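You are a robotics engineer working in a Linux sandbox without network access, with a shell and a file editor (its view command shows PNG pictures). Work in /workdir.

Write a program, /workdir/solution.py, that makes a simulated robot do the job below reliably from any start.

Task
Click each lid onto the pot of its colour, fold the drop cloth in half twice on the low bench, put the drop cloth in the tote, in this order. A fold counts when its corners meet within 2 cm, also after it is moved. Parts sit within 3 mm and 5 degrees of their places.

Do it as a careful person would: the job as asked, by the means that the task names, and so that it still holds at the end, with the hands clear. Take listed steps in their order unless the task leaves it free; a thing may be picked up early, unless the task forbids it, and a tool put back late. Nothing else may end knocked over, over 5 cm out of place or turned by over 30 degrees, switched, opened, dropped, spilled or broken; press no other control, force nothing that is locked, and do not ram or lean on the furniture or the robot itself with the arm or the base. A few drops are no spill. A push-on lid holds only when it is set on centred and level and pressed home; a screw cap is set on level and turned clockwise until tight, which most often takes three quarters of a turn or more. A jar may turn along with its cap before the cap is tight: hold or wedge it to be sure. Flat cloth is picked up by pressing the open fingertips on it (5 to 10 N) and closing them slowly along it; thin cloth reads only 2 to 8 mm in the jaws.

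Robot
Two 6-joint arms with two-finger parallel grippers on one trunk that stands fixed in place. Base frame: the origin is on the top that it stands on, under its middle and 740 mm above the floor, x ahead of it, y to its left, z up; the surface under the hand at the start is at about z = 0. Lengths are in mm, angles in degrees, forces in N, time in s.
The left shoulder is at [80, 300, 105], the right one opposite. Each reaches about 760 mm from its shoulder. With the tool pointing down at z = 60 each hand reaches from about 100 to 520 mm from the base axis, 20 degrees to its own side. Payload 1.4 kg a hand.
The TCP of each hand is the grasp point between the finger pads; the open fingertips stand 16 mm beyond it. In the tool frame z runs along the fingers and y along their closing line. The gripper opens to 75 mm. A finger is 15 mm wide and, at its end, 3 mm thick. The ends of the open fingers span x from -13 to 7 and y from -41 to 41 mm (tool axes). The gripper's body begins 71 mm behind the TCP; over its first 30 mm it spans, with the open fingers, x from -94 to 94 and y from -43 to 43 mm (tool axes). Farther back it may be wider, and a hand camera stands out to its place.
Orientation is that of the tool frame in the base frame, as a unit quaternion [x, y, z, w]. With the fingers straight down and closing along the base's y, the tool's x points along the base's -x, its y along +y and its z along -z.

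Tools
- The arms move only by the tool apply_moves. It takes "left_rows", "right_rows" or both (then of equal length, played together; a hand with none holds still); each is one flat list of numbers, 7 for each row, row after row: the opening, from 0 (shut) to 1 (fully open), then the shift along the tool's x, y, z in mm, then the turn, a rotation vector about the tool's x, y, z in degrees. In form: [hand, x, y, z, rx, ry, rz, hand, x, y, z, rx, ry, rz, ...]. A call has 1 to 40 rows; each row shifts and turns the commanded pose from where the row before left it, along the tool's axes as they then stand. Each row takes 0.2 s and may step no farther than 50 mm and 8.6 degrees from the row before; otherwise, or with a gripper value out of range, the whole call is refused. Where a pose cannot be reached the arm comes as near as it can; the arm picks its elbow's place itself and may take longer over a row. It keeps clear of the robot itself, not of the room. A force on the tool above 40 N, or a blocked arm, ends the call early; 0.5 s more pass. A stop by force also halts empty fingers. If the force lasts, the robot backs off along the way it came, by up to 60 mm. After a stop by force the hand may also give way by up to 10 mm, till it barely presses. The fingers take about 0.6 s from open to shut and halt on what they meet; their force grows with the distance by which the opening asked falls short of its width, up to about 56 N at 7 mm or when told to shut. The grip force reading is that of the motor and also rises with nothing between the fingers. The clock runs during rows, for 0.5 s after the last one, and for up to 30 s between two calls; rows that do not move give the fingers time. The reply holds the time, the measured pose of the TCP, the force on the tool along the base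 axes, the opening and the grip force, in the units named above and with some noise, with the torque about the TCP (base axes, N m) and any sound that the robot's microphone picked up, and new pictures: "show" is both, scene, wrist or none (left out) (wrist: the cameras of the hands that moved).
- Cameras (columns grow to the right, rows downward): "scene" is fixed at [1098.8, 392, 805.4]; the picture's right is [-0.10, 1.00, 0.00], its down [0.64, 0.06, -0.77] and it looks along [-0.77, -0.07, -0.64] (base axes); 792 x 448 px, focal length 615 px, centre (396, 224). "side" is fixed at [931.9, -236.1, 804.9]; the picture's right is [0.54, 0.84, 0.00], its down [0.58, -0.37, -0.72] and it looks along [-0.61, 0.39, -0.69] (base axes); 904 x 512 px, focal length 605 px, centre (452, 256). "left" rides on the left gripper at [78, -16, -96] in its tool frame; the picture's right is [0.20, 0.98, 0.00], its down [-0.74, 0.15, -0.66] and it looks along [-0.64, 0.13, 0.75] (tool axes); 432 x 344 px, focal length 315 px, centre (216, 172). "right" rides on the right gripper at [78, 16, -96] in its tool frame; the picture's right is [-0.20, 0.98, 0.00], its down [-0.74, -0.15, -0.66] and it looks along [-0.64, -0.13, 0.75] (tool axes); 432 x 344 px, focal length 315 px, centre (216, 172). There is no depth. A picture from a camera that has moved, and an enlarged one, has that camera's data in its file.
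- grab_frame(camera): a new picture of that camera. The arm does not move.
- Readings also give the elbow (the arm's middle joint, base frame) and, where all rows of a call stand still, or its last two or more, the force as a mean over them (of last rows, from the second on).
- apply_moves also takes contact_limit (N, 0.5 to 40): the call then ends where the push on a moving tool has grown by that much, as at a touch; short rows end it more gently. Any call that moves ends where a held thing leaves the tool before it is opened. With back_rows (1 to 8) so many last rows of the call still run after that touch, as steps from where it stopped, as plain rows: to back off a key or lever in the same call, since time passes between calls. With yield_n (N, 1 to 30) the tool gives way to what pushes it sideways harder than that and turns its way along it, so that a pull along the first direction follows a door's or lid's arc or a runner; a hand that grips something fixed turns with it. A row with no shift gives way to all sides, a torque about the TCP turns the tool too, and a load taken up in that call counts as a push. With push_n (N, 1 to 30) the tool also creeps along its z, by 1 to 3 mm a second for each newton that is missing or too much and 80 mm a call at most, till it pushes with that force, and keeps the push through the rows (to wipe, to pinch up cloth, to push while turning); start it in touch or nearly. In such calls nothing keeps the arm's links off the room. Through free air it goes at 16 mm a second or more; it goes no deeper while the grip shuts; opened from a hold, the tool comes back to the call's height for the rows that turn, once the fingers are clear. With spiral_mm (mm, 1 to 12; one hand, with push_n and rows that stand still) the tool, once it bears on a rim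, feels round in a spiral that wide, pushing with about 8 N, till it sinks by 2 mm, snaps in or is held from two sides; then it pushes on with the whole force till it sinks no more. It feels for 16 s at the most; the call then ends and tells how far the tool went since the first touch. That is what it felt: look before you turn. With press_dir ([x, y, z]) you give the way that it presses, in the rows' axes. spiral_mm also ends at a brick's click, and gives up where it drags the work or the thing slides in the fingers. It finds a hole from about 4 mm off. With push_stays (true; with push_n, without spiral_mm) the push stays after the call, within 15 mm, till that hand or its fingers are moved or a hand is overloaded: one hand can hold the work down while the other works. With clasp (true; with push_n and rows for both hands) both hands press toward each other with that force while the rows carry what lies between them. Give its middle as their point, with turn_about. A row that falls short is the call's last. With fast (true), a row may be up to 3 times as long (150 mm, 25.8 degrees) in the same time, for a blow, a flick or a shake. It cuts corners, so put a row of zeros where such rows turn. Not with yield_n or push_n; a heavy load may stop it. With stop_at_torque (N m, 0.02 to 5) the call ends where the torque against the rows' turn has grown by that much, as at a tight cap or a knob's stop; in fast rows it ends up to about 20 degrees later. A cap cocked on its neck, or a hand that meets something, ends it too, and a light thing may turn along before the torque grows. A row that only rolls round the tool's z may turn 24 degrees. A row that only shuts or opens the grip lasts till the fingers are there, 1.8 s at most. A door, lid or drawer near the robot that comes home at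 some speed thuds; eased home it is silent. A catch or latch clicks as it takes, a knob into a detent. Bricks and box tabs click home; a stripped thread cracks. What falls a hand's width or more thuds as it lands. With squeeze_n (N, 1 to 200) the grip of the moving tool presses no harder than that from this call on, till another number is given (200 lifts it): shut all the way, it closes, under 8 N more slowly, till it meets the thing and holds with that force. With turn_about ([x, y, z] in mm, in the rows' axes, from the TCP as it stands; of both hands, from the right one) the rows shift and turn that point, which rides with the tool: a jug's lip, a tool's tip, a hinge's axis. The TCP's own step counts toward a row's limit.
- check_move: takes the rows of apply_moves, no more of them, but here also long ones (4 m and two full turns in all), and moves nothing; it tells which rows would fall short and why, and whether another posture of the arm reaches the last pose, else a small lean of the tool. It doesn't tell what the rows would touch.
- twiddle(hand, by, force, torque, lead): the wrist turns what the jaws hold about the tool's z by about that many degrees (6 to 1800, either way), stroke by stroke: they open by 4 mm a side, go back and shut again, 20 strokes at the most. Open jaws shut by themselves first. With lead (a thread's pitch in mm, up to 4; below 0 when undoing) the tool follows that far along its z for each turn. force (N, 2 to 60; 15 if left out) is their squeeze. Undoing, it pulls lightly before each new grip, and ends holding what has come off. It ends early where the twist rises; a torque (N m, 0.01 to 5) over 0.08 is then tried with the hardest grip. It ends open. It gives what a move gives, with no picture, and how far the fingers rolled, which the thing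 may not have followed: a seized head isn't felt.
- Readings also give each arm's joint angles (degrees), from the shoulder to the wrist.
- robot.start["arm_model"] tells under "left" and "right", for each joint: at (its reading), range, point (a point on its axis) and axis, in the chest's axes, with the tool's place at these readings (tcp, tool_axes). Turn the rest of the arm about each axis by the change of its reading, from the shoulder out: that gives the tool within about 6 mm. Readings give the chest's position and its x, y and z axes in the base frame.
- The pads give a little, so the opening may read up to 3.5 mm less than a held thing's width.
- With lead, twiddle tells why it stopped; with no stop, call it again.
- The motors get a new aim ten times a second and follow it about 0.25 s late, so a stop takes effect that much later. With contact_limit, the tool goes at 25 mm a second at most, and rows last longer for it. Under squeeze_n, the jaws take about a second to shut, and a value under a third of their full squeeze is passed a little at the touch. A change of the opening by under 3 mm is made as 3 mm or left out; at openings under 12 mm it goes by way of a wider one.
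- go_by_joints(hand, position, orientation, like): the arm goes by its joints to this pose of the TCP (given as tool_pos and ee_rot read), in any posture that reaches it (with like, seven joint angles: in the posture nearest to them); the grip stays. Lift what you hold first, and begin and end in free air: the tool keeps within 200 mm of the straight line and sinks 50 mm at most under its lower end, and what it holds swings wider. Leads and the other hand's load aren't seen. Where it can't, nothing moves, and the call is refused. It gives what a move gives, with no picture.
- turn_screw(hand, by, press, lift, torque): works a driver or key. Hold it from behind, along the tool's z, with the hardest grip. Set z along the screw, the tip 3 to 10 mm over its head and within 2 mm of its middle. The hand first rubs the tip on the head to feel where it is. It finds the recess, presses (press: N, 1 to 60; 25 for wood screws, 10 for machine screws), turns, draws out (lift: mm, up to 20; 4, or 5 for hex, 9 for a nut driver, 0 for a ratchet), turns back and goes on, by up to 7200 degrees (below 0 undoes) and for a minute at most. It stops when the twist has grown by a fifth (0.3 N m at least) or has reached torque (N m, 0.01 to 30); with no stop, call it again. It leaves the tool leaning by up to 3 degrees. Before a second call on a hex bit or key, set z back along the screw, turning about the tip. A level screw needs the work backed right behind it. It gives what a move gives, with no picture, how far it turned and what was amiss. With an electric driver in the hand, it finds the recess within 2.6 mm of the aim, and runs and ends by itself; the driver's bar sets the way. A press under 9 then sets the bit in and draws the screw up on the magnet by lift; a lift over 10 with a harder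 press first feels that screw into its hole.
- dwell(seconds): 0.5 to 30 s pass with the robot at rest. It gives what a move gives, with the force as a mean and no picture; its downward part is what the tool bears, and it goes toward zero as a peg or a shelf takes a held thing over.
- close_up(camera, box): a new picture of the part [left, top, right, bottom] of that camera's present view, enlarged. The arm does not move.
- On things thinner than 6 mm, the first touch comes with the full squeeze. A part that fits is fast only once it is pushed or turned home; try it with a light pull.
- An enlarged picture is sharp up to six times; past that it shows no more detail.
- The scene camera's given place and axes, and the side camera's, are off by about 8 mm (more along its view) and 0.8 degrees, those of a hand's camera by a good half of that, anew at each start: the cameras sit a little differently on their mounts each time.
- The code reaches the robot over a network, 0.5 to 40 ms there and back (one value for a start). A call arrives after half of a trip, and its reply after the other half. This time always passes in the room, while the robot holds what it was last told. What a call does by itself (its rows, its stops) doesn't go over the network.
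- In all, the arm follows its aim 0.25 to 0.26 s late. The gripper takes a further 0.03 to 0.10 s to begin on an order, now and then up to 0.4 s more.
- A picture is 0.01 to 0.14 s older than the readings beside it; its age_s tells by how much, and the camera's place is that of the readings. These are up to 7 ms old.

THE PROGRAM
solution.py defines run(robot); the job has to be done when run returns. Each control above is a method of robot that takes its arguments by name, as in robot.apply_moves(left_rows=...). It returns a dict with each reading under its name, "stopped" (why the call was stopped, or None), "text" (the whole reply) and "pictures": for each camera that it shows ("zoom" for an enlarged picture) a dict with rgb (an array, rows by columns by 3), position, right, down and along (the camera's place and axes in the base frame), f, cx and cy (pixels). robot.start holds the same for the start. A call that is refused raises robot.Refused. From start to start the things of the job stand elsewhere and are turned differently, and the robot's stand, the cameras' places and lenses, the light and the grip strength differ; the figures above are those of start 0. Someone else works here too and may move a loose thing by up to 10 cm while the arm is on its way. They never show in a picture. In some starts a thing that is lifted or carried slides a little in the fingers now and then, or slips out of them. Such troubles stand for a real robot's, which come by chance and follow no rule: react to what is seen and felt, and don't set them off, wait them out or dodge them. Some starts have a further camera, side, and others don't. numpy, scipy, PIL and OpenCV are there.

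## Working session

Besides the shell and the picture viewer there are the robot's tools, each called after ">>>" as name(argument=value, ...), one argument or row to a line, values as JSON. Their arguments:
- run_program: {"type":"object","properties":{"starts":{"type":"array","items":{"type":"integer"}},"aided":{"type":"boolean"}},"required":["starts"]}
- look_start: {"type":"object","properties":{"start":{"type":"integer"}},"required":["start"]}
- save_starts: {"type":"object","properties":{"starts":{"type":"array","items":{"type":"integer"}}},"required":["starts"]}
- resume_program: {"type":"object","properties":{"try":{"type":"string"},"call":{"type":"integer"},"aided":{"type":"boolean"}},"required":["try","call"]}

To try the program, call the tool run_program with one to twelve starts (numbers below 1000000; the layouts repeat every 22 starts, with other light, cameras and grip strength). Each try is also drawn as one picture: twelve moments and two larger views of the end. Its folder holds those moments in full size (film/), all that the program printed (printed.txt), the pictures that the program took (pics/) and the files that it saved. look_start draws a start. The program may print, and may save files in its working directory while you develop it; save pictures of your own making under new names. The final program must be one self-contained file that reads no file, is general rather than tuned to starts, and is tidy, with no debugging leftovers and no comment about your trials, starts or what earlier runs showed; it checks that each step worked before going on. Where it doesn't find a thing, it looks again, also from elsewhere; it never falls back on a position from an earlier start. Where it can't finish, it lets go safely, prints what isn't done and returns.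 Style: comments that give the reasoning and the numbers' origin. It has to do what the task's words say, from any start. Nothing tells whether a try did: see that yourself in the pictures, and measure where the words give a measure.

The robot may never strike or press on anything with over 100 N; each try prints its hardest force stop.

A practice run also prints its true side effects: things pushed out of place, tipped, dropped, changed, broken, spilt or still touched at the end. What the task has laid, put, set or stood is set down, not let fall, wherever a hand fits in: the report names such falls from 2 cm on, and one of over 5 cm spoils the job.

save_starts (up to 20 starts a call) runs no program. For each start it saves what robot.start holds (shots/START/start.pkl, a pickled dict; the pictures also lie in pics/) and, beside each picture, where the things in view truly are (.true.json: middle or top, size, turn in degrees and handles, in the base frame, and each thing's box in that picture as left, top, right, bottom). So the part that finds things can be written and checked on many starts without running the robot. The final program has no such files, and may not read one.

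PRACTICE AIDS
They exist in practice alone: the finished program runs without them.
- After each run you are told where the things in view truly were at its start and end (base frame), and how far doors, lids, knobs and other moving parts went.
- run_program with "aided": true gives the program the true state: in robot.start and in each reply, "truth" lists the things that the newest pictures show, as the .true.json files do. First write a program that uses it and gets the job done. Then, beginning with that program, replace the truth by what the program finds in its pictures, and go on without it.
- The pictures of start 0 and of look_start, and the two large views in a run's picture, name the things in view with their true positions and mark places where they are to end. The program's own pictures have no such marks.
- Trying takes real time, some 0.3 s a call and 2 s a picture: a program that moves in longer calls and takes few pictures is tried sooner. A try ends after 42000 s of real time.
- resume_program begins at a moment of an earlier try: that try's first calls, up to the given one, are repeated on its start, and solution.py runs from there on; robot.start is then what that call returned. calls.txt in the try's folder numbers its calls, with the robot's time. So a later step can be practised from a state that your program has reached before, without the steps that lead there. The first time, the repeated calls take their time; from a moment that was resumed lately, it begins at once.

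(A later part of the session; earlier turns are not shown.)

```bash
cd /workdir; sed -n 1,298p src/h_spread.py | cut -c1-200
```

```text
# ----------------------------------------------------------------------------
# Spreading the crumpled cloth: getting the two corners of a short edge in hand
# ----------------------------------------------------------------------------

LENGTH, WIDTH = 500.0, 350.0  # the cloth's sides
LAYER = 2.7  # what a layer of it adds to a loose stack
LONG, SHORT = LENGTH - 20, WIDTH - 20  # what is left of them between two pinches
DIAGONAL = np.hypot(LONG, SHORT)
# A hanging corner tucks itself under unless it is dragged from its first touch: the hands go
# 1.6 times as far ahead as they sink. These are the ends of their way: ahead of where the corner
# comes to lie, and up from where it just touches the bench.
FLAP_WAY = ((-100, 32), (125, -108))
GENTLY = (3, 6)  # easing out over a whole swing of the cloth leaves it hanging still
ALOFT = 540.0  # held this high, a long edge hangs clear of the pots
# How a hand may face where only the hold matters.
ANY_SCOOP, ANY_NIP = {"spread": 45, "both_ways": True}, {"spread": 25, "both_ways": True}


@dataclass
class Pinch:
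    """A way to pinch a corner. The middle of the open fingertips comes down at inset along its
    bisector; let go, the corner comes to lie at held from them. Before the jaws shut, the outer
    fingertip alone may sweep inward. The fingertips' true tilt and place are a little off, so
    each try adds to tilt and inset."""

    inset: float
    opening: float
    held: float
    layers: int = 1
    yaw: float = 0.0
    tilt: float = 0.0
    shift: object = 0.0
    sweep: float = 0.0
    tries: tuple = ((0, 0), (2, 4), (-1, -2), (2, 8))

    def place(self, corner):
        return corner.place + self.inset * along(corner.inward) + self.shift

    def tilted(self, tool, corner):
        return from_rotvec(np.cross(along(corner.inward), UP) * self.tilt) @ tool

    def altered(self, tilt, deeper):
        return replace(self, tilt=self.tilt + tilt * DEG, inset=self.inset + deeper, held=self.held + deeper / 2)


# The fingertips stand on the bench to both sides of an end. That gets all that lies there, but
# can crush a corner for good.
SCOOP = Pinch(20, 57, 20)


def nip(layers, side, shift=0.0):
    """One fingertip stands on the cloth, 32 mm in and higher by its thickness; the other bears on
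    the bench beyond the corner. Such a corner drops flat again. On two layers the inner one has
    to stand still, or it would draw just the top one into the jaws."""
    return Pinch(11.5, 41, (19, 32)[layers - 1], layers, side * 90 * DEG, 2 * layers * DEG,
                 shift, 28 * (layers - 1))


def skim(side, shift):
    """A nip of a stack from above, down to the corner that lies so far from its apex. The outer
    fingertip floats, 1.5 mm lower at each try, till it meets that corner. The inner one pins the stack."""
    return Pinch(6.5, 33, 22, 1, side * 90 * DEG, -1.5 * DEG, shift + 2 * UP, 22,
                 ((0, 0), (2.5, 1), (5, 3), (7.5, 5), (10, 2)))


def hitch(side):
    """A nip of the corner where both folds meet. Its four layers read as three."""
    return Pinch(14, 41, 28, 3, side * 90 * DEG, 6 * DEG, sweep=28, tries=((0, 0), (0, 4), (-2, -2), (2, 8)))


class Hold:
    """How a hand has pinched a corner, relative to the corner's bisector. A pinch cannot turn
    over, so only one of the corner's edges can run to the other hand without a twist. The hold
    is fit if that one is known to be the short edge."""

    def __init__(self, arm, corner, pinch, time):
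        self.neat, self.fit, self.time = corner.flat, False, time
        self.inset = np.array([pinch.held, (arm.tip - pinch.place(corner)) @ along(corner.inward + np.pi / 2), 0])
        self.yaw = wrap(yaw_of(arm.pose[1]) - corner.inward)
        self.setbacks = 0


class Frames:
    """Places on the bench with a way ahead; across runs from the far arm's side to the near
    arm's. Indexing picks some of them."""

    def __init__(self, origin, yaw, side):
        self.origin, self.yaw, self.side = origin, yaw, side

    def __getitem__(self, index):
        return Frames(self.origin[index], self.yaw[index], self.side)

    def __call__(self, ahead, across=0.0, up=0.0):
        ahead, across, up = (np.asarray(length)[..., None] for length in (ahead, across, up))
        return (self.origin + ahead * along(self.yaw)
                + across * self.side * along(self.yaw + np.pi / 2) + up * UP)

    def measure(self, place):
        """How far ahead and across a place lies."""
        return ((place - self.origin) @ turn(2, self.yaw))[:2] * [1, self.side]


def cheapest(frames, rough, finer, finest):
    """The frame with the least sum of three costs. Each thins out the field for the next,
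    dearer one; the last takes it a thousand at a time."""
    total = rough(frames)
    frames, total = frames[np.isfinite(total)], total[np.isfinite(total)]
    total = total + finer(frames)
    order, least, best = np.argsort(total), np.inf, None
    for first in range(0, len(order), 1000):
        part = order[first:first + 1000]
        if total[part[0]] + 4 >= least:
            break
        costs = total[part] + finest(frames[part])
        if costs.min() < least:
            least, best = costs.min(), frames[part[costs.argmin()]]
    if not best:
        raise Trouble("the arms find no room for the cloth")
    note('frame', best.origin, best.yaw / DEG, 'cost', least)
    return best


def outermost(places, way):
    """The tip of a patch of cloth in this direction, taken as a corner."""
    tip = places[(places @ way).argmax()]
    near = places[norm(places - tip) < 35]
    return Corner(tip, heading(unit(near.mean(0) - tip) - 0.4 * way))


class Spreader(Hands):
    # The cloth is worked on between board and tote. The arm next to that place is called the
    # near one; the far one only just gets there.
    @cached_property
    def middle(self):
        return at_height((self.board + self.tote.place) / 2, 0)

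    @cached_property
    def near(self):
        return min(self.arms, key=lambda arm: norm(arm.base - self.middle))

    @property
    def far(self):
        return self.other(self.near)

    @property
    def stower(self):
        return min(self.arms, key=lambda arm: norm(arm.base - self.tote.place))

    def look_for_tote(self):
        """Looks where the tote was seen, or else over the whole bench."""
        for anew in (not self.tote, True):
            around = densest(self.fixed_shots(), ("blue",), 90) if anew else self.tote.place
            self.among([Layer(100)], lambda: self.park(square_round(around, 150, 100, 30)))
            if self.find_tote(around):
                return
        raise Trouble("the tote is not in sight")

    def frames(self, yaws, step=20.0):
        x, y, yaw = grid(np.arange(130, 620, step), self.middle[1] + np.arange(-400, 401, step),
                         yaws * DEG)
        return Frames(np.c_[x, y, 0 * x], yaw, self.near.side)

    def chart(self, shot, centre, half=150, step=1.25, z=1.0):
        keep(self, shot)
        return Chart(shot, at_height(centre, 0), half, self.room, step, z + self.floor[2], self.stowed)

    def drapes(self, height):
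        return [Layer(height)] + [Drape(arm.tip) for arm in self.arms if arm.hold]

    # -- taking hold and letting go -------------------------------------------

    def with_room(self, pinch, corner):
        """The pinch, set farther in if a fingertip has no room beside the corner."""
        deeper, tool = np.arange(0, 34, 3), tool_axes(corner.inward + pinch.yaw)
        places = pinch.place(corner) + np.outer(deeper, along(corner.inward))
        return pinch.altered(0, deeper[(self.room_for_fingers(places, tool, pinch.opening) > 14).argmax()])

    def approach(self, arm, corner, pinch, **options):
        """Brings the open fingers over a corner. Gives their attitude and the close view."""
        place = self.with_room(pinch, corner).place(corner)
        tool = self.plan_touch(arm, place, corner.inward + pinch.yaw, opening=pinch.opening, **options)
        self.set_jaws({arm: pinch.opening}, 2)
        hover = place + 42 * tool[:, 2] / tool[2, 2]  # back along the fingers, the corner stays in view
        self.among(self.drapes(35), lambda: self.travel(arm, arm.for_tip(hover, tool)))
        return tool, self.chart(self.hand_shot(arm), corner.place, 80, 0.75,
                                corner.height if pinch.layers == 1 else 4)

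    def close_on(self, arm, corner, pinch, tool):
        note('pinch', arm.name, corner, 'yaw', yaw_of(tool) / DEG, 'lean', np.arccos(-tool[2, 2]) / DEG)
        pinch = self.with_room(pinch, corner)
        place, tool = pinch.place(corner) + self.floor, pinch.tilted(tool, corner)
        # Empty jaws read 0, a single layer about 1.5 mm.
        if (self.room_for_fingers(place, tool, arm.opening) > 8 and self.press_on(arm, place, tool)
                and self.shut_on_cloth(arm, pinch.sweep * along(corner.inward)) >= 0.6 * pinch.layers):
            arm.hold = Hold(arm, corner, pinch, self.reply["clock"])
            see(self, 'shut', arm, corner)
        else:
            self.let_go([arm])
        return arm.hold is not None

    def take_end(self, arm, end):
        """Pinches an end of the cloth, whatever its shape; after a miss, farther in."""
        if end.flat and self.try_corner(arm, end):
            return
        for deeper in (0, 25):
            tool, chart = self.approach(arm, end, SCOOP, **ANY_SCOOP)
            seen = self.find_end(chart, end.place, end.inward, 30)
            if seen and (seen.flat or not end.flat):
                end = seen
            if deeper:
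                end = Corner(end.place + deeper * along(end.inward), end.inward)
            if self.close_on(arm, end, SCOOP, tool):
                return
        raise Trouble("the fingers missed the cloth")

    def try_corner(self, arm, corner):
        """Nips a corner if it looks right from close by too. Gives it, or None."""
        pinch = nip(1, self.near.side * (1 if arm is self.near else -1))
        for _ in range(2):
            try:
                tool, chart = self.approach(arm, corner, pinch, **ANY_NIP)
            except Trouble as trouble:
                note('no approach', corner, trouble)
                return None
            corners = chart.corners(corner.place, 30, corner.inward, 32 * DEG)
            note('close', corners)
            close = next((c for c in corners if c.flat or c.square and corner.flat), None)
            close = close or corner.flat and chart.stack(corner, 25)
            if not close:
                return None
            corner = close
            if self.close_on(arm, corner, pinch, tool):
                arm.hold.neat = True
                return corner
        return None

    def take_corner(self, arm, places, wanted=None):
        """Looks at these places in turn, and pinches the first flat corner that is wanted, or
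        else another."""
        def candidates():
            others = []
            for place in places:
                self.set_jaws({arm: JAW})
                shot = self.look_at(arm, place, heading(place - arm.base), self.drapes(70), 300)
                corners = self.chart(shot, place, 180).corners(place, 160, 0, np.pi) if shot else []
                note('corners', arm.name, place, corners)
                for corner in corners:
                    if corner.likely and (not wanted or wanted(corner)):
                        yield corner
                    elif corner.likely:
                        others.append(corner)
            yield from sorted(others, key=lambda corner: not corner.flat)

        tried = []
        for corner in candidates():
            if all(norm(corner.place - old.place) > 25 or corner.flat > old.flat for old in tried):
                tried.append(corner)
                taken = self.try_corner(arm, corner)
                if taken:
                    return taken
        return None

    def let_go(self, arms, height=110):
        self.set_jaws({arm: 45 for arm in arms})
        for arm in arms:
            arm.hold, arm.dropped = None, arm.tip
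        self.carry({arm: [arm.tip + 15 * UP, at_height(arm.tip, max(arm.tip[2] + 20, height))]
                    for arm in arms}, speed=120)

    def put_down(self, arm):
        """Lowers what this hand holds onto free bench, and lets go."""
        other = self.other(arm)
        if not other.hold:
            self.among(self.drapes(100), lambda: self.park(at_height(arm.tip, 0)[None], [other]))
        places = self.frames(np.zeros(1)).origin
        cost = (norm(places - at_height(arm.tip, 0)) / 40
                + shortfall(self.room(places), 60 + arm.tip[2] / 4, 20) / 8)
        for up in (50, min(arm.tip[2], 450)):
            cost += self.strain_aloft(arm, places + up * UP)
        if other.hold:
            cost += shortfall(norm((places - other.tip)[:, :2]), 280, 0) / 10
        for _ in range(3):
            place = places[cost.argmin()]
            cost += 20 * (norm(places - place) < 80)
            if arm.opening < 0.4 or arm.tip[2] < 70 and self.room(arm.tip) > 0:
                break
            with suppress(Trouble):
                high = max(arm.tip[2], 110)
                self.carry({arm: [at_height(arm.tip, high), at_height(place, high), place + 50 * UP]})
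        with suppress(Trouble):
            self.let_go([arm])

    def by_age(self):
        """The arms, first the one with no hold or the older one."""
        return sorted(self.arms, key=lambda arm: arm.hold.time if arm.hold else -1)
```

```bash
cd /workdir; cat > /tmp/p.py <<'E'
from sub import *
sub('h_spread.py','        self.setbacks = 0\n','        self.thickness, self.setbacks = arm.opening, 0\n')
sub('i_fold.py','        if near.opening < TWO_LAYERS:\n','        if near.opening < max(TWO_LAYERS, near.hold.thickness - 0.35):\n')
sub('i_fold.py','''        if self.reply["clock"] < PATIENCE - ATTEMPT:
''','''        note('ANEW', why)
        if self.reply["clock"] < PATIENCE - ATTEMPT:
''')
sub('i_fold.py','PATIENCE = 1700.0','PATIENCE = 7000.0')
E
PYTHONPATH=. python3 /tmp/p.py; sed -i '/^Folder.begin_anew/d' stat.sh; sed -i 's/^_tops=.*/_tops=itertools.chain([3,3,20,3,3,25,25,25,25,25,3,3],itertools.repeat(3))/; s/^lib.ATTEMPT.*/lib.PATIENCE=2800/' dev/mock_more.py; python3 build.py exp/util.py; cd dev; timeout 500 env V=1 python3 mock.py 104_start40 > /tmp/mock.txt 2>&1; grep -E "ANEW|TROUBLE|gap|Error|Trace|clock" /tmp/mock.txt | cut -c1-150 | tail -30
```

```text
match loose False third False gap 25.000000000000004
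carry {'left': array([354., 226.,  51.])} gap 413 clear [44]
carry {'left': array([324., 272.,  21.])} gap 413 clear [62]
carry {'left': array([324., 272.,  12.])} gap 445 clear [53]
carry {'left': array([324., 272.,  45.])} gap 445 clear [53]
carry {'left': array([337., 255.,  20.])} gap 432 clear [61]
carry {'left': array([322., 281.,   4.])} gap 433 clear [45]
carry {'left': array([325., 275.,  46.])} gap 450 clear [45]
gap left 25.000000000000004 spread 24.999999999999986 known [[-24, -1], [-24, -1], [0, 0], [-25, 0], [-25, 0], [0, 0], [-25, 0], [-25, 0]]
match loose True third False gap 25.000000000000004
carry {'left': array([354., 226.,  51.])} gap 413 clear [44]
carry {'left': array([318., 282.,  21.])} gap 413 clear [62]
carry {'left': array([318., 282.,  12.])} gap 453 clear [53]
carry {'left': array([318., 282.,  45.])} gap 453 clear [53]
carry {'left': array([332., 264.,  20.])} gap 440 clear [61]
carry {'left': array([317., 290.,   4.])} gap 440 clear [45]
carry {'left': array([320., 285.,  46.])} gap 458 clear [45]
gap left 3.0000000000000004 spread 3.0 known [[-2, -1], [-2, -1], [0, 0], [-3, 0], [-3, 0], [0, 0], [-3, 0], [-3, 0]]
carry {'left': array([210., 806.,  75.])} gap 496 clear [11]
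carry {'left': array([202., 777., 130.])} gap 496 clear [24]
tote gap 3.0 spread 0.0 [[3, 0], [0, 0], [0, 0]]
104_start40 [] clock 1419 cpu 118
carry {'left': array([130., -90.,  50.])} gap 57 clear [-13]
carry {'left': array([130., -90.,  50.])} gap 57 clear [32]
carry {'left': array([130., -90.,  50.])} gap 57 clear [32]
carry {'left': array([130., -90., 110.])} gap 57 clear [38]
carry {'right': array([130., -90.,  50.])} gap 261 clear [-15]
carry {'right': array([130., -90.,  50.])} gap 261 clear [12]
carry {'right': array([130., -90.,  50.])} gap 261 clear [12]
carry {'right': array([130., -90., 110.])} gap 259 clear [12]
```

```bash
cd /workdir; sed -i 's/^_tops=.*/_tops=itertools.chain([3,3,3]+[25]*5+[25,3],itertools.repeat(3))/; s/^lib.PATIENCE.*/lib.PATIENCE=4800/' dev/mock_more.py; cd dev; timeout 280 python3 -u mock.py 103_start3 > /tmp/mock.txt 2>&1 & cd /workdir/dev;  timeout 200 env V=1 python3 -u mock.py 103_start3 > /tmp/mock2.txt 2>&1; pkill -f mock.py; grep -E "ANEW|TROUBLE|^gap|Error|Trace|clock|^tail|tote gap" /tmp/mock2.txt | cut -c1-150 | tail -30
```

```text
tail [270.  84.   0.] Corner([130. -56.] in 60 angle 90 straight 1.00 hems [3. 3.]) ahead -191.24355652979355 length 582.494635168428
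tail [290. 144.   0.] Corner([150. 280.] in -30 angle 90 straight 1.00 hems [3. 3.]) ahead -189.2435565296259 length 582.494635168428
tail [290. 144.   0.] Corner([150. 280.] in -30 angle 90 straight 1.00 hems [3. 3.]) ahead -189.2435565296259 length 582.494635168428
gap left 2.9999999999999996 spread 0.0 known [[-1, 0], [0, 0], [-3, 0], [-3, 0]]
gap right 2.9999999999999996 spread 0.0 known [[-1, 0], [0, 0], [-3, 0], [-3, 0]]
gap left 3.0 spread 0.0 known [[-2, -1], [-2, -1], [0, 0], [-3, 0], [-3, 0]]
tote gap 25.0 spread 0.0 [[25, 0], [0, 0], [0, 0]]
gap left 25.0 spread 24.999999999999957 known [[0, 0], [-25, 0], [-25, 0], [0, 0], [-25, 0], [-25, 0]]
gap left 21.999999999999957 spread 24.999999999999957 known [[22, 0], [-3, 0], [22, 0], [-3, 0], [-3, 0], [0, 0], [-3, 0], [-3, 0]]
ANEW the cloth's corners do not meet
103_start3 ["the cloth's corners are not seen to meet"] clock 1130 cpu 68
```

```bash
cd /workdir/dev; grep -n "PATIENCE\|mock_more" mock.py mock2.py | cut -c1-200; tail -3 mock_more.py
```

```text
mock.py:54:if os.path.exists('/workdir/dev/mock_more.py'): exec(open('/workdir/dev/mock_more.py').read())
mock.py:58:    lib.PATIENCE=m.reply['clock']+300
mock2.py:54:if os.path.exists('/workdir/dev/mock_more.py'): exec(open('/workdir/dev/mock_more.py').read())
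def fp(s,e): _fp(s,e);return e
_fp=Stower.find_packet;Stower.find_packet=fp
lib.PATIENCE=4800
```

```bash
cd /workdir/dev; sed -i 's/^lib.PATIENCE.*/lib.ATTEMPT=-3000/' mock_more.py; sed -i "s/lib.PATIENCE=m.reply\['clock'\]+300/lib.PATIENCE=m.reply['clock']+2000/" mock.py; timeout 240 env V=1 python3 -u mock.py 103_start3 > /tmp/mock2.txt 2>&1;  grep -E -A8 "ANEW" /tmp/mock2.txt | cut -c1-150 | tail -30; grep -E "TROUBLE|Error|Trace|clock" /tmp/mock2.txt
```

```text
ANEW the cloth's corners do not meet
stack 0.08397031455394509 Corner([483. 557.] in 492 angle 90 straight 0.00 hems [-0.  1.]) expected [473. 568.   1.]
top fit 0.0765059784745806 []
anchor [0. 0. 0.]
pinch left Corner([473. 568.] in 511 angle 90 straight 1.00 hems [3. 3.]) yaw 71.19387814107453 lean 19.999999999999993
pressed [-16. -11. -28.] [0. 0. 0.] level 2.103782860785621
shut [451. 573.  -3.] 2.6 0.0
carry {'left': array([418., 551., 500.])} gap 488 clear [15]
TROUBLE the cloth's corners do not meet 
TROUBLE the cloth's corners do not meet 
TROUBLE the cloth does not open out 
TROUBLE the cloth does not open out 
103_start3 ['the cloth is not folded and stowed: the cloth does not open out'] clock 2744 cpu 168
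```

```bash
cd /workdir; sh stat.sh 1950 0; tail -22 solution.py | cut -c1-150; python3 -c "import ast;ast.parse(open('/workdir/solution.py').read())"; rm -rf bak/src_117; cp -r src bak/src_117; df -h /workdir | tail -1
```

```text
    save(worker, 'lids')
    return undone + put_cloth_away(worker)


def run0(robot):
    undone = do_job(Stower(robot))
    print("Not done: " + "; ".join(undone) if undone else "Done.")
LIMIT=1950;PATIENCE=9999;LIDS=0
class Over(BaseException): pass
_take2=Mover.take
def take2(s,r):
    _take2(s,r)
    if r['clock']>LIMIT: raise Over
Mover.take=take2
def main(robot):
    m=Stower(robot)
    try:
        m.survey()
        if LIDS: print(m.fit_lids())
        save(m,'lids')
        while m.reply['clock']<LIMIT-450: note('RESULT',put_cloth_away(m))
    except Over: print('limit')
/dev/vda        252G   20G   62G  25% /
```

>>> run_program(
  starts=[66,67,70,72,75,76,78,80,82,83,86,87],
  aided=true,
)

```text
start 66: the program ran to its end; ended at 1951 s after 1112 calls; force stops 0; side effects: drop cloth is still touched; picture: runs/117_start66/film.png
truly, at the start (base frame, mm): pot lid middle [405.0, -89.0, 19.0], turned 90.0 degrees; pot lid middle [483.0, -112.0, 19.0], turned 87.0 degrees; pot lid middle [245.0, -89.0, 19.0], turned 90.0 degrees; pot lid middle [325.0, -89.0, 19.0], turned 90.0 degrees; drop cloth middle [383.0, 276.0, 29.0], its own corners [[292.0, 377.0, 1.0], [366.0, 292.0, 1.0], [316.0, 182.0, 6.0], [492.0, 251.0, 2.0]], 16% lying open; low bench top [200.0, 330.0, 0.0], turned 90.0 degrees; tote top [348.0, 734.0, 4.0], turned 92.0 degrees; paint pot board middle [365.0, -35.0, 9.0], turned 90.0 degrees; paint pot strip middle [365.0, 1.0, 33.0], turned 90.0 degrees
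truly, at the end (base frame, mm): pot lid middle [405.0, -89.0, 19.0], turned 90.0 degrees; pot lid middle [483.0, -112.0, 19.0], turned 87.0 degrees; pot lid middle [245.0, -89.0, 19.0], turned 90.0 degrees; pot lid middle [325.0, -89.0, 19.0], turned 90.0 degrees; drop cloth middle [305.0, 267.0, 6.0], its own corners [[206.0, 363.0, 1.0], [232.0, 328.0, 13.0], [239.0, 333.0, 37.0], [212.0, 356.0, 3.0]], 25% lying open; low bench top [200.0, 330.0, 0.0], turned 90.0 degrees; tote top [348.0, 734.0, 4.0], turned 92.0 degrees; paint pot strip middle [365.0, 1.0, 33.0], turned 90.0 degrees; paint pot board middle [365.0, -35.0, 9.0], turned 90.0 degrees; tote middle [348.0, 734.0, 30.0], turned 92.0 degrees
saved lids after own call 50
saved short after own call 456
saved nipped after own call 535
saved once after own call 592
saved short after own call 922
saved nipped after own call 994
saved once after own call 1051
limit

start 67: the program ran to its end; ended at 1954 s after 1140 calls; force stops 0; side effects: drop cloth is still touched; picture: runs/117_start67/film.png
truly, at the start (base frame, mm): pot lid middle [505.0, -539.0, 19.0], turned 90.0 degrees; pot lid middle [585.0, -539.0, 19.0], turned 90.0 degrees; pot lid middle [345.0, -539.0, 19.0], turned 90.0 degrees; pot lid middle [425.0, -539.0, 19.0], turned 90.0 degrees; drop cloth middle [443.0, -222.0, 27.0], its own corners [[358.0, -126.0, 1.0], [416.0, -224.0, 1.0], [367.0, -324.0, 6.0], [522.0, -225.0, 1.0]], 15% lying open; low bench top [300.0, -120.0, 0.0], turned 90.0 degrees; tote top [486.0, 257.0, 4.0], turned 76.0 degrees; tote middle [486.0, 257.0, 30.0], turned 76.0 degrees; paint pot board middle [465.0, -485.0, 9.0], turned 90.0 degrees; paint pot strip middle [465.0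, -449.0, 33.0], turned 90.0 degrees; small spray bottle middle [-240.0, -700.0, 272.0], turned -90.0 degrees
truly, at the end (base frame, mm): pot lid middle [505.0, -539.0, 19.0], turned 90.0 degrees; pot lid middle [585.0, -539.0, 19.0], turned 90.0 degrees; pot lid middle [345.0, -539.0, 19.0], turned 90.0 degrees; pot lid middle [425.0, -539.0, 19.0], turned 90.0 degrees; drop cloth middle [362.0, -228.0, 146.0], its own corners [[344.0, -246.0, 352.0], [318.0, -232.0, 8.0], [281.0, -269.0, 21.0], [340.0, -247.0, 356.0]], 11% lying open; low bench top [300.0, -120.0, 0.0], turned 90.0 degrees; tote top [486.0, 257.0, 4.0], turned 76.0 degrees; paint pot strip middle [465.0, -449.0, 33.0], turned 90.0 degrees; tote middle [486.0, 257.0, 30.0], turned 76.0 degrees; paint pot board middle [465.0, -485.0, 9.0], turned 90.0 degrees
saved lids after own call 47
saved short after own call 215
saved nipped after own call 276
saved once after own call 331
saved twice after own call 410
saved short after own call 751
saved nipped after own call 837
saved once after own call 897
saved twice after own call 976
limit

start 70: the program ran to its end; ended at 1951 s after 1122 calls; force stops 0; side effects: drop cloth is still touched; picture: runs/117_start70/film.png
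truly, at the start (base frame, mm): pot lid middle [443.0, -173.0, 19.0], turned 68.0 degrees; pot lid middle [553.0, -191.0, 19.0], turned 103.0 degrees; pot lid middle [295.0, -189.0, 19.0], turned 90.0 degrees; pot lid middle [365.0, -215.0, 19.0], turned -74.0 degrees; drop cloth middle [460.0, 177.0, 26.0], its own corners [[374.0, 268.0, 1.0], [449.0, 180.0, 1.0], [391.0, 42.0, 1.0], [525.0, 179.0, 1.0]], 17% lying open; low bench top [250.0, 230.0, 0.0], turned 90.0 degrees; tote top [398.0, 597.0, 4.0], turned 105.0 degrees; paint pot board middle [415.0, -135.0, 9.0], turned 90.0 degrees; paint pot strip middle [415.0, -99.0, 33.0], turned 90.0 degrees; tote middle [398.0, 597.0, 30.0], turned 105.0 degrees
truly, at the end (base frame, mm): pot lid middle [442.0, -173.0, 19.0], turned 68.0 degrees; pot lid middle [553.0, -191.0, 19.0], turned 102.0 degrees; pot lid middle [295.0, -189.0, 19.0], turned 90.0 degrees; pot lid middle [365.0, -215.0, 19.0], turned -74.0 degrees; drop cloth middle [321.0, 170.0, 5.0], its own corners [[223.0, 257.0, 1.0], [196.0, 228.0, 13.0], [189.0, 263.0, 1.0], [225.0, 258.0, 2.0]], 28% lying open; low bench top [250.0, 230.0, 0.0], turned 90.0 degrees; tote top [398.0, 597.0, 4.0], turned 105.0 degrees; paint pot strip middle [415.0, -99.0, 33.0], turned 90.0 degrees; paint pot board middle [415.0, -135.0, 9.0], turned 90.0 degrees; tote middle [398.0, 597.0, 30.0], turned 105.0 degrees
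saved lids after own call 49
saved short after own call 214
saved short after own call 541
saved short after own call 653
saved nipped after own call 707
saved once after own call 761
saved twice after own call 843
limit

start 72: the program ran to its end; ended at 1950 s after 1104 calls; force stops 0; side effects: drop cloth is still touched; picture: runs/117_start72/film.png
truly, at the start (base frame, mm): pot lid middle [505.0, -539.0, 19.0], turned 90.0 degrees; pot lid middle [585.0, -539.0, 19.0], turned 90.0 degrees; pot lid middle [345.0, -539.0, 19.0], turned 90.0 degrees; pot lid middle [425.0, -539.0, 19.0], turned 90.0 degrees; drop cloth middle [420.0, -156.0, 30.0], its own corners [[355.0, -50.0, 1.0], [401.0, -169.0, 1.0], [360.0, -283.0, 15.0], [526.0, -175.0, 61.0]], 15% lying open; low bench top [300.0, -120.0, 0.0], turned 90.0 degrees; tote top [498.0, 195.0, 4.0], turned 97.0 degrees; tote middle [498.0, 195.0, 30.0], turned 97.0 degrees; paint pot board middle [465.0, -485.0, 9.0], turned 90.0 degrees; paint pot strip middle [465.0, -449.0, 33.0], turned 90.0 degrees
truly, at the end (base frame, mm): pot lid middle [505.0, -540.0, 19.0], turned 90.0 degrees; pot lid middle [585.0, -539.0, 19.0], turned 90.0 degrees; pot lid middle [345.0, -540.0, 19.0], turned 90.0 degrees; pot lid middle [425.0, -540.0, 19.0], turned 90.0 degrees; drop cloth middle [489.0, -160.0, 5.0], its own corners [[316.0, -13.0, 1.0], [392.0, -360.0, 1.0], [562.0, -315.0, 16.0], [444.0, -25.0, 4.0]], 49% lying open; low bench top [300.0, -120.0, 0.0], turned 90.0 degrees; tote top [497.0, 200.0, 4.0], turned 96.0 degrees; paint pot strip middle [465.0, -450.0, 33.0], turned 90.0 degrees; paint pot board middle [465.0, -486.0, 9.0], turned 90.0 degrees; tote middle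 [497.0, 200.0, 30.0], turned 96.0 degrees
saved lids after own call 50
saved short after own call 332
saved nipped after own call 406
saved once after own call 480
saved twice after own call 611
saved in after own call 696
saved short after own call 1074
limit

start 75: the program ran to its end; ended at 1951 s after 1103 calls; force stops 0; side effects: drop cloth is still touched; picture: runs/117_start75/film.png
truly, at the start (base frame, mm): pot lid middle [405.0, -89.0, 19.0], turned 90.0 degrees; pot lid middle [485.0, -89.0, 19.0], turned 90.0 degrees; pot lid middle [245.0, -89.0, 19.0], turned 90.0 degrees; pot lid middle [325.0, -89.0, 19.0], turned 90.0 degrees; drop cloth middle [347.0, 281.0, 31.0], its own corners [[258.0, 375.0, 1.0], [332.0, 285.0, 1.0], [293.0, 169.0, 6.0], [442.0, 280.0, 37.0]], 15% lying open; low bench top [200.0, 330.0, 0.0], turned 90.0 degrees; tote top [365.0, 694.0, 4.0], turned 95.0 degrees; paint pot board middle [365.0, -35.0, 9.0], turned 90.0 degrees; paint pot strip middle [365.0, 1.0, 33.0], turned 90.0 degrees; tote middle [365.0, 694.0, 30.0], turned 95.0 degrees
truly, at the end (base frame, mm): pot lid middle [405.0, -89.0, 19.0], turned 90.0 degrees; pot lid middle [485.0, -89.0, 19.0], turned 90.0 degrees; pot lid middle [245.0, -89.0, 19.0], turned 90.0 degrees; pot lid middle [325.0, -89.0, 19.0], turned 90.0 degrees; drop cloth middle [506.0, 208.0, 130.0], its own corners [[353.0, 287.0, 1.0], [466.0, 197.0, 1.0], [544.0, 166.0, 237.0], [625.0, 211.0, 119.0]], 17% lying open; low bench top [200.0, 330.0, 0.0], turned 90.0 degrees; tote top [365.0, 694.0, 4.0], turned 95.0 degrees; paint pot strip middle [365.0, 1.0, 33.0], turned 90.0 degrees; paint pot board middle [365.0, -35.0, 9.0], turned 90.0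 degrees; tote middle [365.0, 694.0, 30.0], turned 95.0 degrees
saved lids after own call 50
saved short after own call 361
saved nipped after own call 417
saved once after own call 473
saved twice after own call 576
saved in after own call 658
limit

start 76: the program ran to its end; ended at 1880 s after 1132 calls; force stops 0; side effects: none; picture: runs/117_start76/film.png
truly, at the start (base frame, mm): pot lid middle [505.0, -539.0, 19.0], turned 90.0 degrees; pot lid middle [598.0, -558.0, 19.0], turned -138.0 degrees; pot lid middle [345.0, -539.0, 19.0], turned 90.0 degrees; pot lid middle [425.0, -539.0, 19.0], turned 90.0 degrees; drop cloth middle [420.0, -204.0, 27.0], its own corners [[354.0, -80.0, 1.0], [416.0, -183.0, 1.0], [342.0, -304.0, 12.0], [529.0, -221.0, 1.0]], 18% lying open; low bench top [300.0, -120.0, 0.0], turned 90.0 degrees; tote top [480.0, 238.0, 4.0], turned 87.0 degrees; tote middle [480.0, 238.0, 30.0], turned 87.0 degrees; paint pot board middle [465.0, -485.0, 9.0], turned 90.0 degrees; paint pot strip middle [465.0, -449.0, 33.0], turned 90.0 degrees; wax pad middle [-280.0, -520.0, 175.0]; small spray bottle middle [-240.0, -700.0, 272.0], turned -90.0 degrees
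truly, at the end (base frame, mm): pot lid middle [505.0, -539.0, 19.0], turned 90.0 degrees; pot lid middle [598.0, -558.0, 19.0], turned -138.0 degrees; pot lid middle [345.0, -539.0, 19.0], turned 90.0 degrees; pot lid middle [425.0, -539.0, 19.0], turned 90.0 degrees; drop cloth middle [498.0, 286.0, 13.0], its own corners [[378.0, 205.0, 5.0], [389.0, 213.0, 11.0], [391.0, 196.0, 9.0], [379.0, 209.0, 9.0]], 24% lying open; low bench top [300.0, -120.0, 0.0], turned 90.0 degrees; tote top [481.0, 251.0, 4.0], turned 86.0 degrees; tote middle [481.0, 251.0, 30.0], turned 86.0 degrees; paint pot strip middle [465.0, -449.0, 33.0], turned 90.0 degrees; paint pot board middle [465.0, -485.0, 9.0], turned 90.0 degrees
truly, parts that move: small spray bottle trigger turns from 0 (shut) to 20 (open) degrees: -0 at the start, -0 to -0 on the way, -0 at the end
saved lids after own call 49
saved short after own call 327
saved nipped after own call 400
saved once after own call 455
saved twice after own call 536
saved short after own call 844
saved nipped after own call 907
saved once after own call 960
saved twice after own call 1037
saved in after own call 1116

start 78: the program ran to its end; ended at 1952 s after 1143 calls; force stops 0; side effects: none; picture: runs/117_start78/film.png
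truly, at the start (base frame, mm): pot lid middle [455.0, -189.0, 19.0], turned 90.0 degrees; pot lid middle [535.0, -189.0, 19.0], turned 90.0 degrees; pot lid middle [299.0, -173.0, 19.0], turned 7.0 degrees; pot lid middle [375.0, -189.0, 19.0], turned 90.0 degrees; drop cloth middle [375.0, 181.0, 33.0], its own corners [[307.0, 289.0, 1.0], [373.0, 190.0, 1.0], [319.0, 65.0, 5.0], [405.0, 191.0, 61.0]], 16% lying open; low bench top [250.0, 230.0, 0.0], turned 90.0 degrees; tote top [399.0, 645.0, 4.0], turned 72.0 degrees; paint pot board middle [415.0, -135.0, 9.0], turned 90.0 degrees; paint pot strip middle [415.0, -99.0, 33.0], turned 90.0 degrees; tote middle [399.0, 645.0, 30.0], turned 72.0 degrees
truly, at the end (base frame, mm): pot lid middle [455.0, -189.0, 19.0], turned 90.0 degrees; pot lid middle [535.0, -189.0, 19.0], turned 90.0 degrees; pot lid middle [299.0, -173.0, 19.0], turned 7.0 degrees; pot lid middle [375.0, -189.0, 19.0], turned 90.0 degrees; drop cloth middle [415.0, 156.0, 5.0], its own corners [[315.0, 252.0, 1.0], [313.0, 234.0, 8.0], [325.0, 265.0, 1.0], [308.0, 240.0, 1.0]], 26% lying open; low bench top [250.0, 230.0, 0.0], turned 90.0 degrees; tote top [399.0, 645.0, 4.0], turned 72.0 degrees; tote middle [399.0, 645.0, 30.0], turned 72.0 degrees
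saved lids after own call 49
saved short after own call 201
saved nipped after own call 253
saved once after own call 304
saved twice after own call 381
saved short after own call 817
saved nipped after own call 869
saved once after own call 923
saved twice after own call 1008
limit

start 80: the program ran to its end; ended at 1951 s after 1034 calls; force stops 2, the hardest at 56 N; side effects: drop cloth is still touched; picture: runs/117_start80/film.png
truly, at the start (base frame, mm): pot lid middle [505.0, -539.0, 19.0], turned 90.0 degrees; pot lid middle [606.0, -557.0, 17.0], turned -102.0 degrees; pot lid middle [336.0, -526.0, 19.0], turned 15.0 degrees; pot lid middle [433.0, -523.0, 19.0], turned -173.0 degrees; drop cloth middle [376.0, -151.0, 23.0], its own corners [[318.0, -49.0, 7.0], [354.0, -150.0, 1.0], [272.0, -235.0, 1.0], [443.0, -167.0, 43.0]], 15% lying open; low bench top [300.0, -120.0, 0.0], turned 90.0 degrees; tote top [470.0, 280.0, 4.0], turned 91.0 degrees; tote middle [470.0, 280.0, 30.0], turned 91.0 degrees; paint pot board middle [465.0, -485.0, 9.0], turned 90.0 degrees; paint pot strip middle [465.0, -449.0, 33.0], turned 90.0 degrees
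truly, at the end (base frame, mm): pot lid middle [505.0, -539.0, 19.0], turned 90.0 degrees; pot lid middle [607.0, -558.0, 17.0], turned -102.0 degrees; pot lid middle [336.0, -526.0, 19.0], turned 15.0 degrees; pot lid middle [433.0, -523.0, 19.0], turned -173.0 degrees; drop cloth middle [200.0, -132.0, 331.0], its own corners [[257.0, 17.0, 554.0], [242.0, -236.0, 556.0], [158.0, -313.0, 121.0], [150.0, 13.0, 95.0]], 29% lying open; low bench top [300.0, -120.0, 0.0], turned 90.0 degrees; tote top [470.0, 280.0, 4.0], turned 91.0 degrees
saved lids after own call 49
saved short after own call 621
saved short after own call 735
saved nipped after own call 802
limit

start 82: the program ran to its end; ended at 1952 s after 1156 calls; force stops 0; side effects: drop cloth is still touched; picture: runs/117_start82/film.png
truly, at the start (base frame, mm): pot lid middle [473.0, -245.0, 19.0], turned -21.0 degrees; pot lid middle [564.0, -244.0, 19.0], turned -88.0 degrees; pot lid middle [266.0, -260.0, 15.0], turned 57.0 degrees; pot lid middle [367.0, -249.0, 19.0], turned -25.0 degrees; drop cloth middle [376.0, 156.0, 28.0], its own corners [[317.0, 274.0, 1.0], [364.0, 186.0, 1.0], [295.0, 29.0, 1.0], [497.0, 91.0, 18.0]], 18% lying open; low bench top [250.0, 180.0, 0.0], turned 90.0 degrees; tote top [407.0, 605.0, 4.0], turned 104.0 degrees; paint pot board middle [415.0, -185.0, 9.0], turned 90.0 degrees; paint pot strip middle [415.0, -149.0, 33.0], turned 90.0 degrees; tote middle [407.0, 605.0, 30.0], turned 104.0 degrees
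truly, at the end (base frame, mm): pot lid middle [473.0, -245.0, 19.0], turned -21.0 degrees; pot lid middle [564.0, -244.0, 19.0], turned -88.0 degrees; pot lid middle [266.0, -260.0, 15.0], turned 56.0 degrees; pot lid middle [367.0, -249.0, 19.0], turned -25.0 degrees; drop cloth middle [515.0, -42.0, 26.0], its own corners [[378.0, 151.0, 3.0], [339.0, -79.0, 15.0], [530.0, -151.0, 89.0], [531.0, 54.0, 2.0]], 43% lying open; low bench top [250.0, 180.0, 0.0], turned 90.0 degrees; tote top [407.0, 605.0, 4.0], turned 104.0 degrees; paint pot strip middle [415.0, -149.0, 33.0], turned 90.0 degrees; paint pot board middle [415.0, -185.0, 9.0], turned 90.0 degrees
saved lids after own call 46
saved short after own call 200
saved short after own call 334
saved nipped after own call 386
saved once after own call 440
saved short after own call 697
saved nipped after own call 750
saved once after own call 805
saved twice after own call 882
limit

start 83: the program ran to its end; ended at 1951 s after 1066 calls; force stops 0; side effects: drop cloth is still touched; picture: runs/117_start83/film.png
truly, at the start (base frame, mm): pot lid middle [428.0, -139.0, 19.0], turned -176.0 degrees; pot lid middle [510.0, -170.0, 14.0], turned -101.0 degrees; pot lid middle [245.0, -139.0, 19.0], turned 90.0 degrees; pot lid middle [325.0, -139.0, 19.0], turned 90.0 degrees; drop cloth middle [365.0, 275.0, 27.0], its own corners [[297.0, 402.0, 3.0], [343.0, 276.0, 1.0], [294.0, 160.0, 2.0], [469.0, 260.0, 1.0]], 16% lying open; low bench top [200.0, 280.0, 0.0], turned 90.0 degrees; tote top [380.0, 607.0, 4.0], turned 80.0 degrees; paint pot board middle [365.0, -85.0, 9.0], turned 90.0 degrees; paint pot strip middle [365.0, -49.0, 33.0], turned 90.0 degrees; tote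 middle [380.0, 607.0, 30.0], turned 80.0 degrees
truly, at the end (base frame, mm): pot lid middle [428.0, -141.0, 19.0], turned -175.0 degrees; pot lid middle [510.0, -175.0, 14.0], turned -107.0 degrees; pot lid middle [245.0, -143.0, 19.0], turned 91.0 degrees; pot lid middle [325.0, -142.0, 19.0], turned 91.0 degrees; drop cloth middle [443.0, 192.0, 3.0], its own corners [[298.0, 61.0, 7.0], [346.0, 386.0, 11.0], [462.0, 364.0, 14.0], [425.0, 46.0, 6.0]], 49% lying open; low bench top [200.0, 280.0, 0.0], turned 90.0 degrees; tote top [380.0, 607.0, 4.0], turned 80.0 degrees; paint pot strip middle [364.0, -51.0, 33.0], turned 91.0 degrees; paint pot board middle [364.0, -88.0, 9.0], turned 91.0 degrees; tote middle [380.0, 607.0, 30.0], turned 80.0 degrees
saved lids after own call 50
saved short after own call 214
saved nipped after own call 269
saved once after own call 357
saved short after own call 612
saved short after own call 903
saved short after own call 1019
limit

start 86: the program ran to its end; ended at 1950 s after 1059 calls; force stops 0; side effects: drop cloth is still touched; picture: runs/117_start86/film.png
truly, at the start (base frame, mm): pot lid middle [505.0, -539.0, 19.0], turned 90.0 degrees; pot lid middle [620.0, -567.0, 14.0], turned -164.0 degrees; pot lid middle [345.0, -539.0, 19.0], turned 90.0 degrees; pot lid middle [420.0, -553.0, 19.0], turned 64.0 degrees; drop cloth middle [386.0, -160.0, 27.0], its own corners [[322.0, -55.0, 3.0], [375.0, -134.0, 1.0], [307.0, -241.0, 1.0], [491.0, -177.0, 2.0]], 15% lying open; low bench top [300.0, -120.0, 0.0], turned 90.0 degrees; tote top [460.0, 272.0, 4.0], turned 88.0 degrees; tote middle [460.0, 272.0, 30.0], turned 88.0 degrees; paint pot board middle [465.0, -485.0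, 9.0], turned 90.0 degrees; paint pot strip middle [465.0, -449.0, 33.0], turned 90.0 degrees
truly, at the end (base frame, mm): pot lid middle [505.0, -539.0, 19.0], turned 90.0 degrees; pot lid middle [620.0, -567.0, 14.0], turned -164.0 degrees; pot lid middle [345.0, -539.0, 19.0], turned 90.0 degrees; pot lid middle [420.0, -553.0, 19.0], turned 64.0 degrees; drop cloth middle [384.0, -146.0, 422.0], its own corners [[361.0, -323.0, 541.0], [390.0, -216.0, 229.0], [373.0, 19.0, 480.0], [432.0, -171.0, 333.0]], 16% lying open; low bench top [300.0, -120.0, 0.0], turned 90.0 degrees; tote top [460.0, 272.0, 4.0], turned 88.0 degrees
saved lids after own call 50
saved short after own call 223
saved short after own call 616
saved nipped after own call 678
saved once after own call 742
limit

start 87: the program ran to its end; ended at 1820 s after 1101 calls; force stops 0; side effects: none; picture: runs/117_start87/film.png
truly, at the start (base frame, mm): pot lid middle [401.0, -106.0, 19.0], turned 87.0 degrees; pot lid middle [485.0, -89.0, 19.0], turned 90.0 degrees; pot lid middle [227.0, -117.0, 16.0], turned 175.0 degrees; pot lid middle [326.0, -111.0, 19.0], turned 165.0 degrees; drop cloth middle [410.0, 323.0, 29.0], its own corners [[339.0, 427.0, 1.0], [394.0, 326.0, 1.0], [334.0, 236.0, 14.0], [493.0, 317.0, 1.0]], 14% lying open; low bench top [200.0, 330.0, 0.0], turned 90.0 degrees; tote top [347.0, 678.0, 4.0], turned 86.0 degrees; paint pot board middle [365.0, -35.0, 9.0], turned 90.0 degrees; paint pot strip middle [365.0, 1.0, 33.0], turned 90.0 degrees; tote middle [347.0, 678.0, 30.0], turned 86.0 degrees
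truly, at the end (base frame, mm): pot lid middle [401.0, -106.0, 19.0], turned 88.0 degrees; pot lid middle [484.0, -87.0, 19.0], turned 90.0 degrees; pot lid middle [227.0, -118.0, 16.0], turned 175.0 degrees; pot lid middle [326.0, -111.0, 19.0], turned 165.0 degrees; drop cloth middle [340.0, 722.0, 11.0], its own corners [[462.0, 641.0, 7.0], [444.0, 661.0, 6.0], [462.0, 648.0, 5.0], [461.0, 650.0, 14.0]], 23% lying open; low bench top [200.0, 330.0, 0.0], turned 90.0 degrees; tote top [347.0, 678.0, 4.0], turned 86.0 degrees; tote middle [347.0, 678.0, 30.0], turned 86.0 degrees
saved lids after own call 49
saved short after own call 215
saved nipped after own call 273
saved once after own call 330
saved twice after own call 413
saved short after own call 807
saved nipped after own call 870
saved once after own call 924
saved twice after own call 1005
saved in after own call 1086
```

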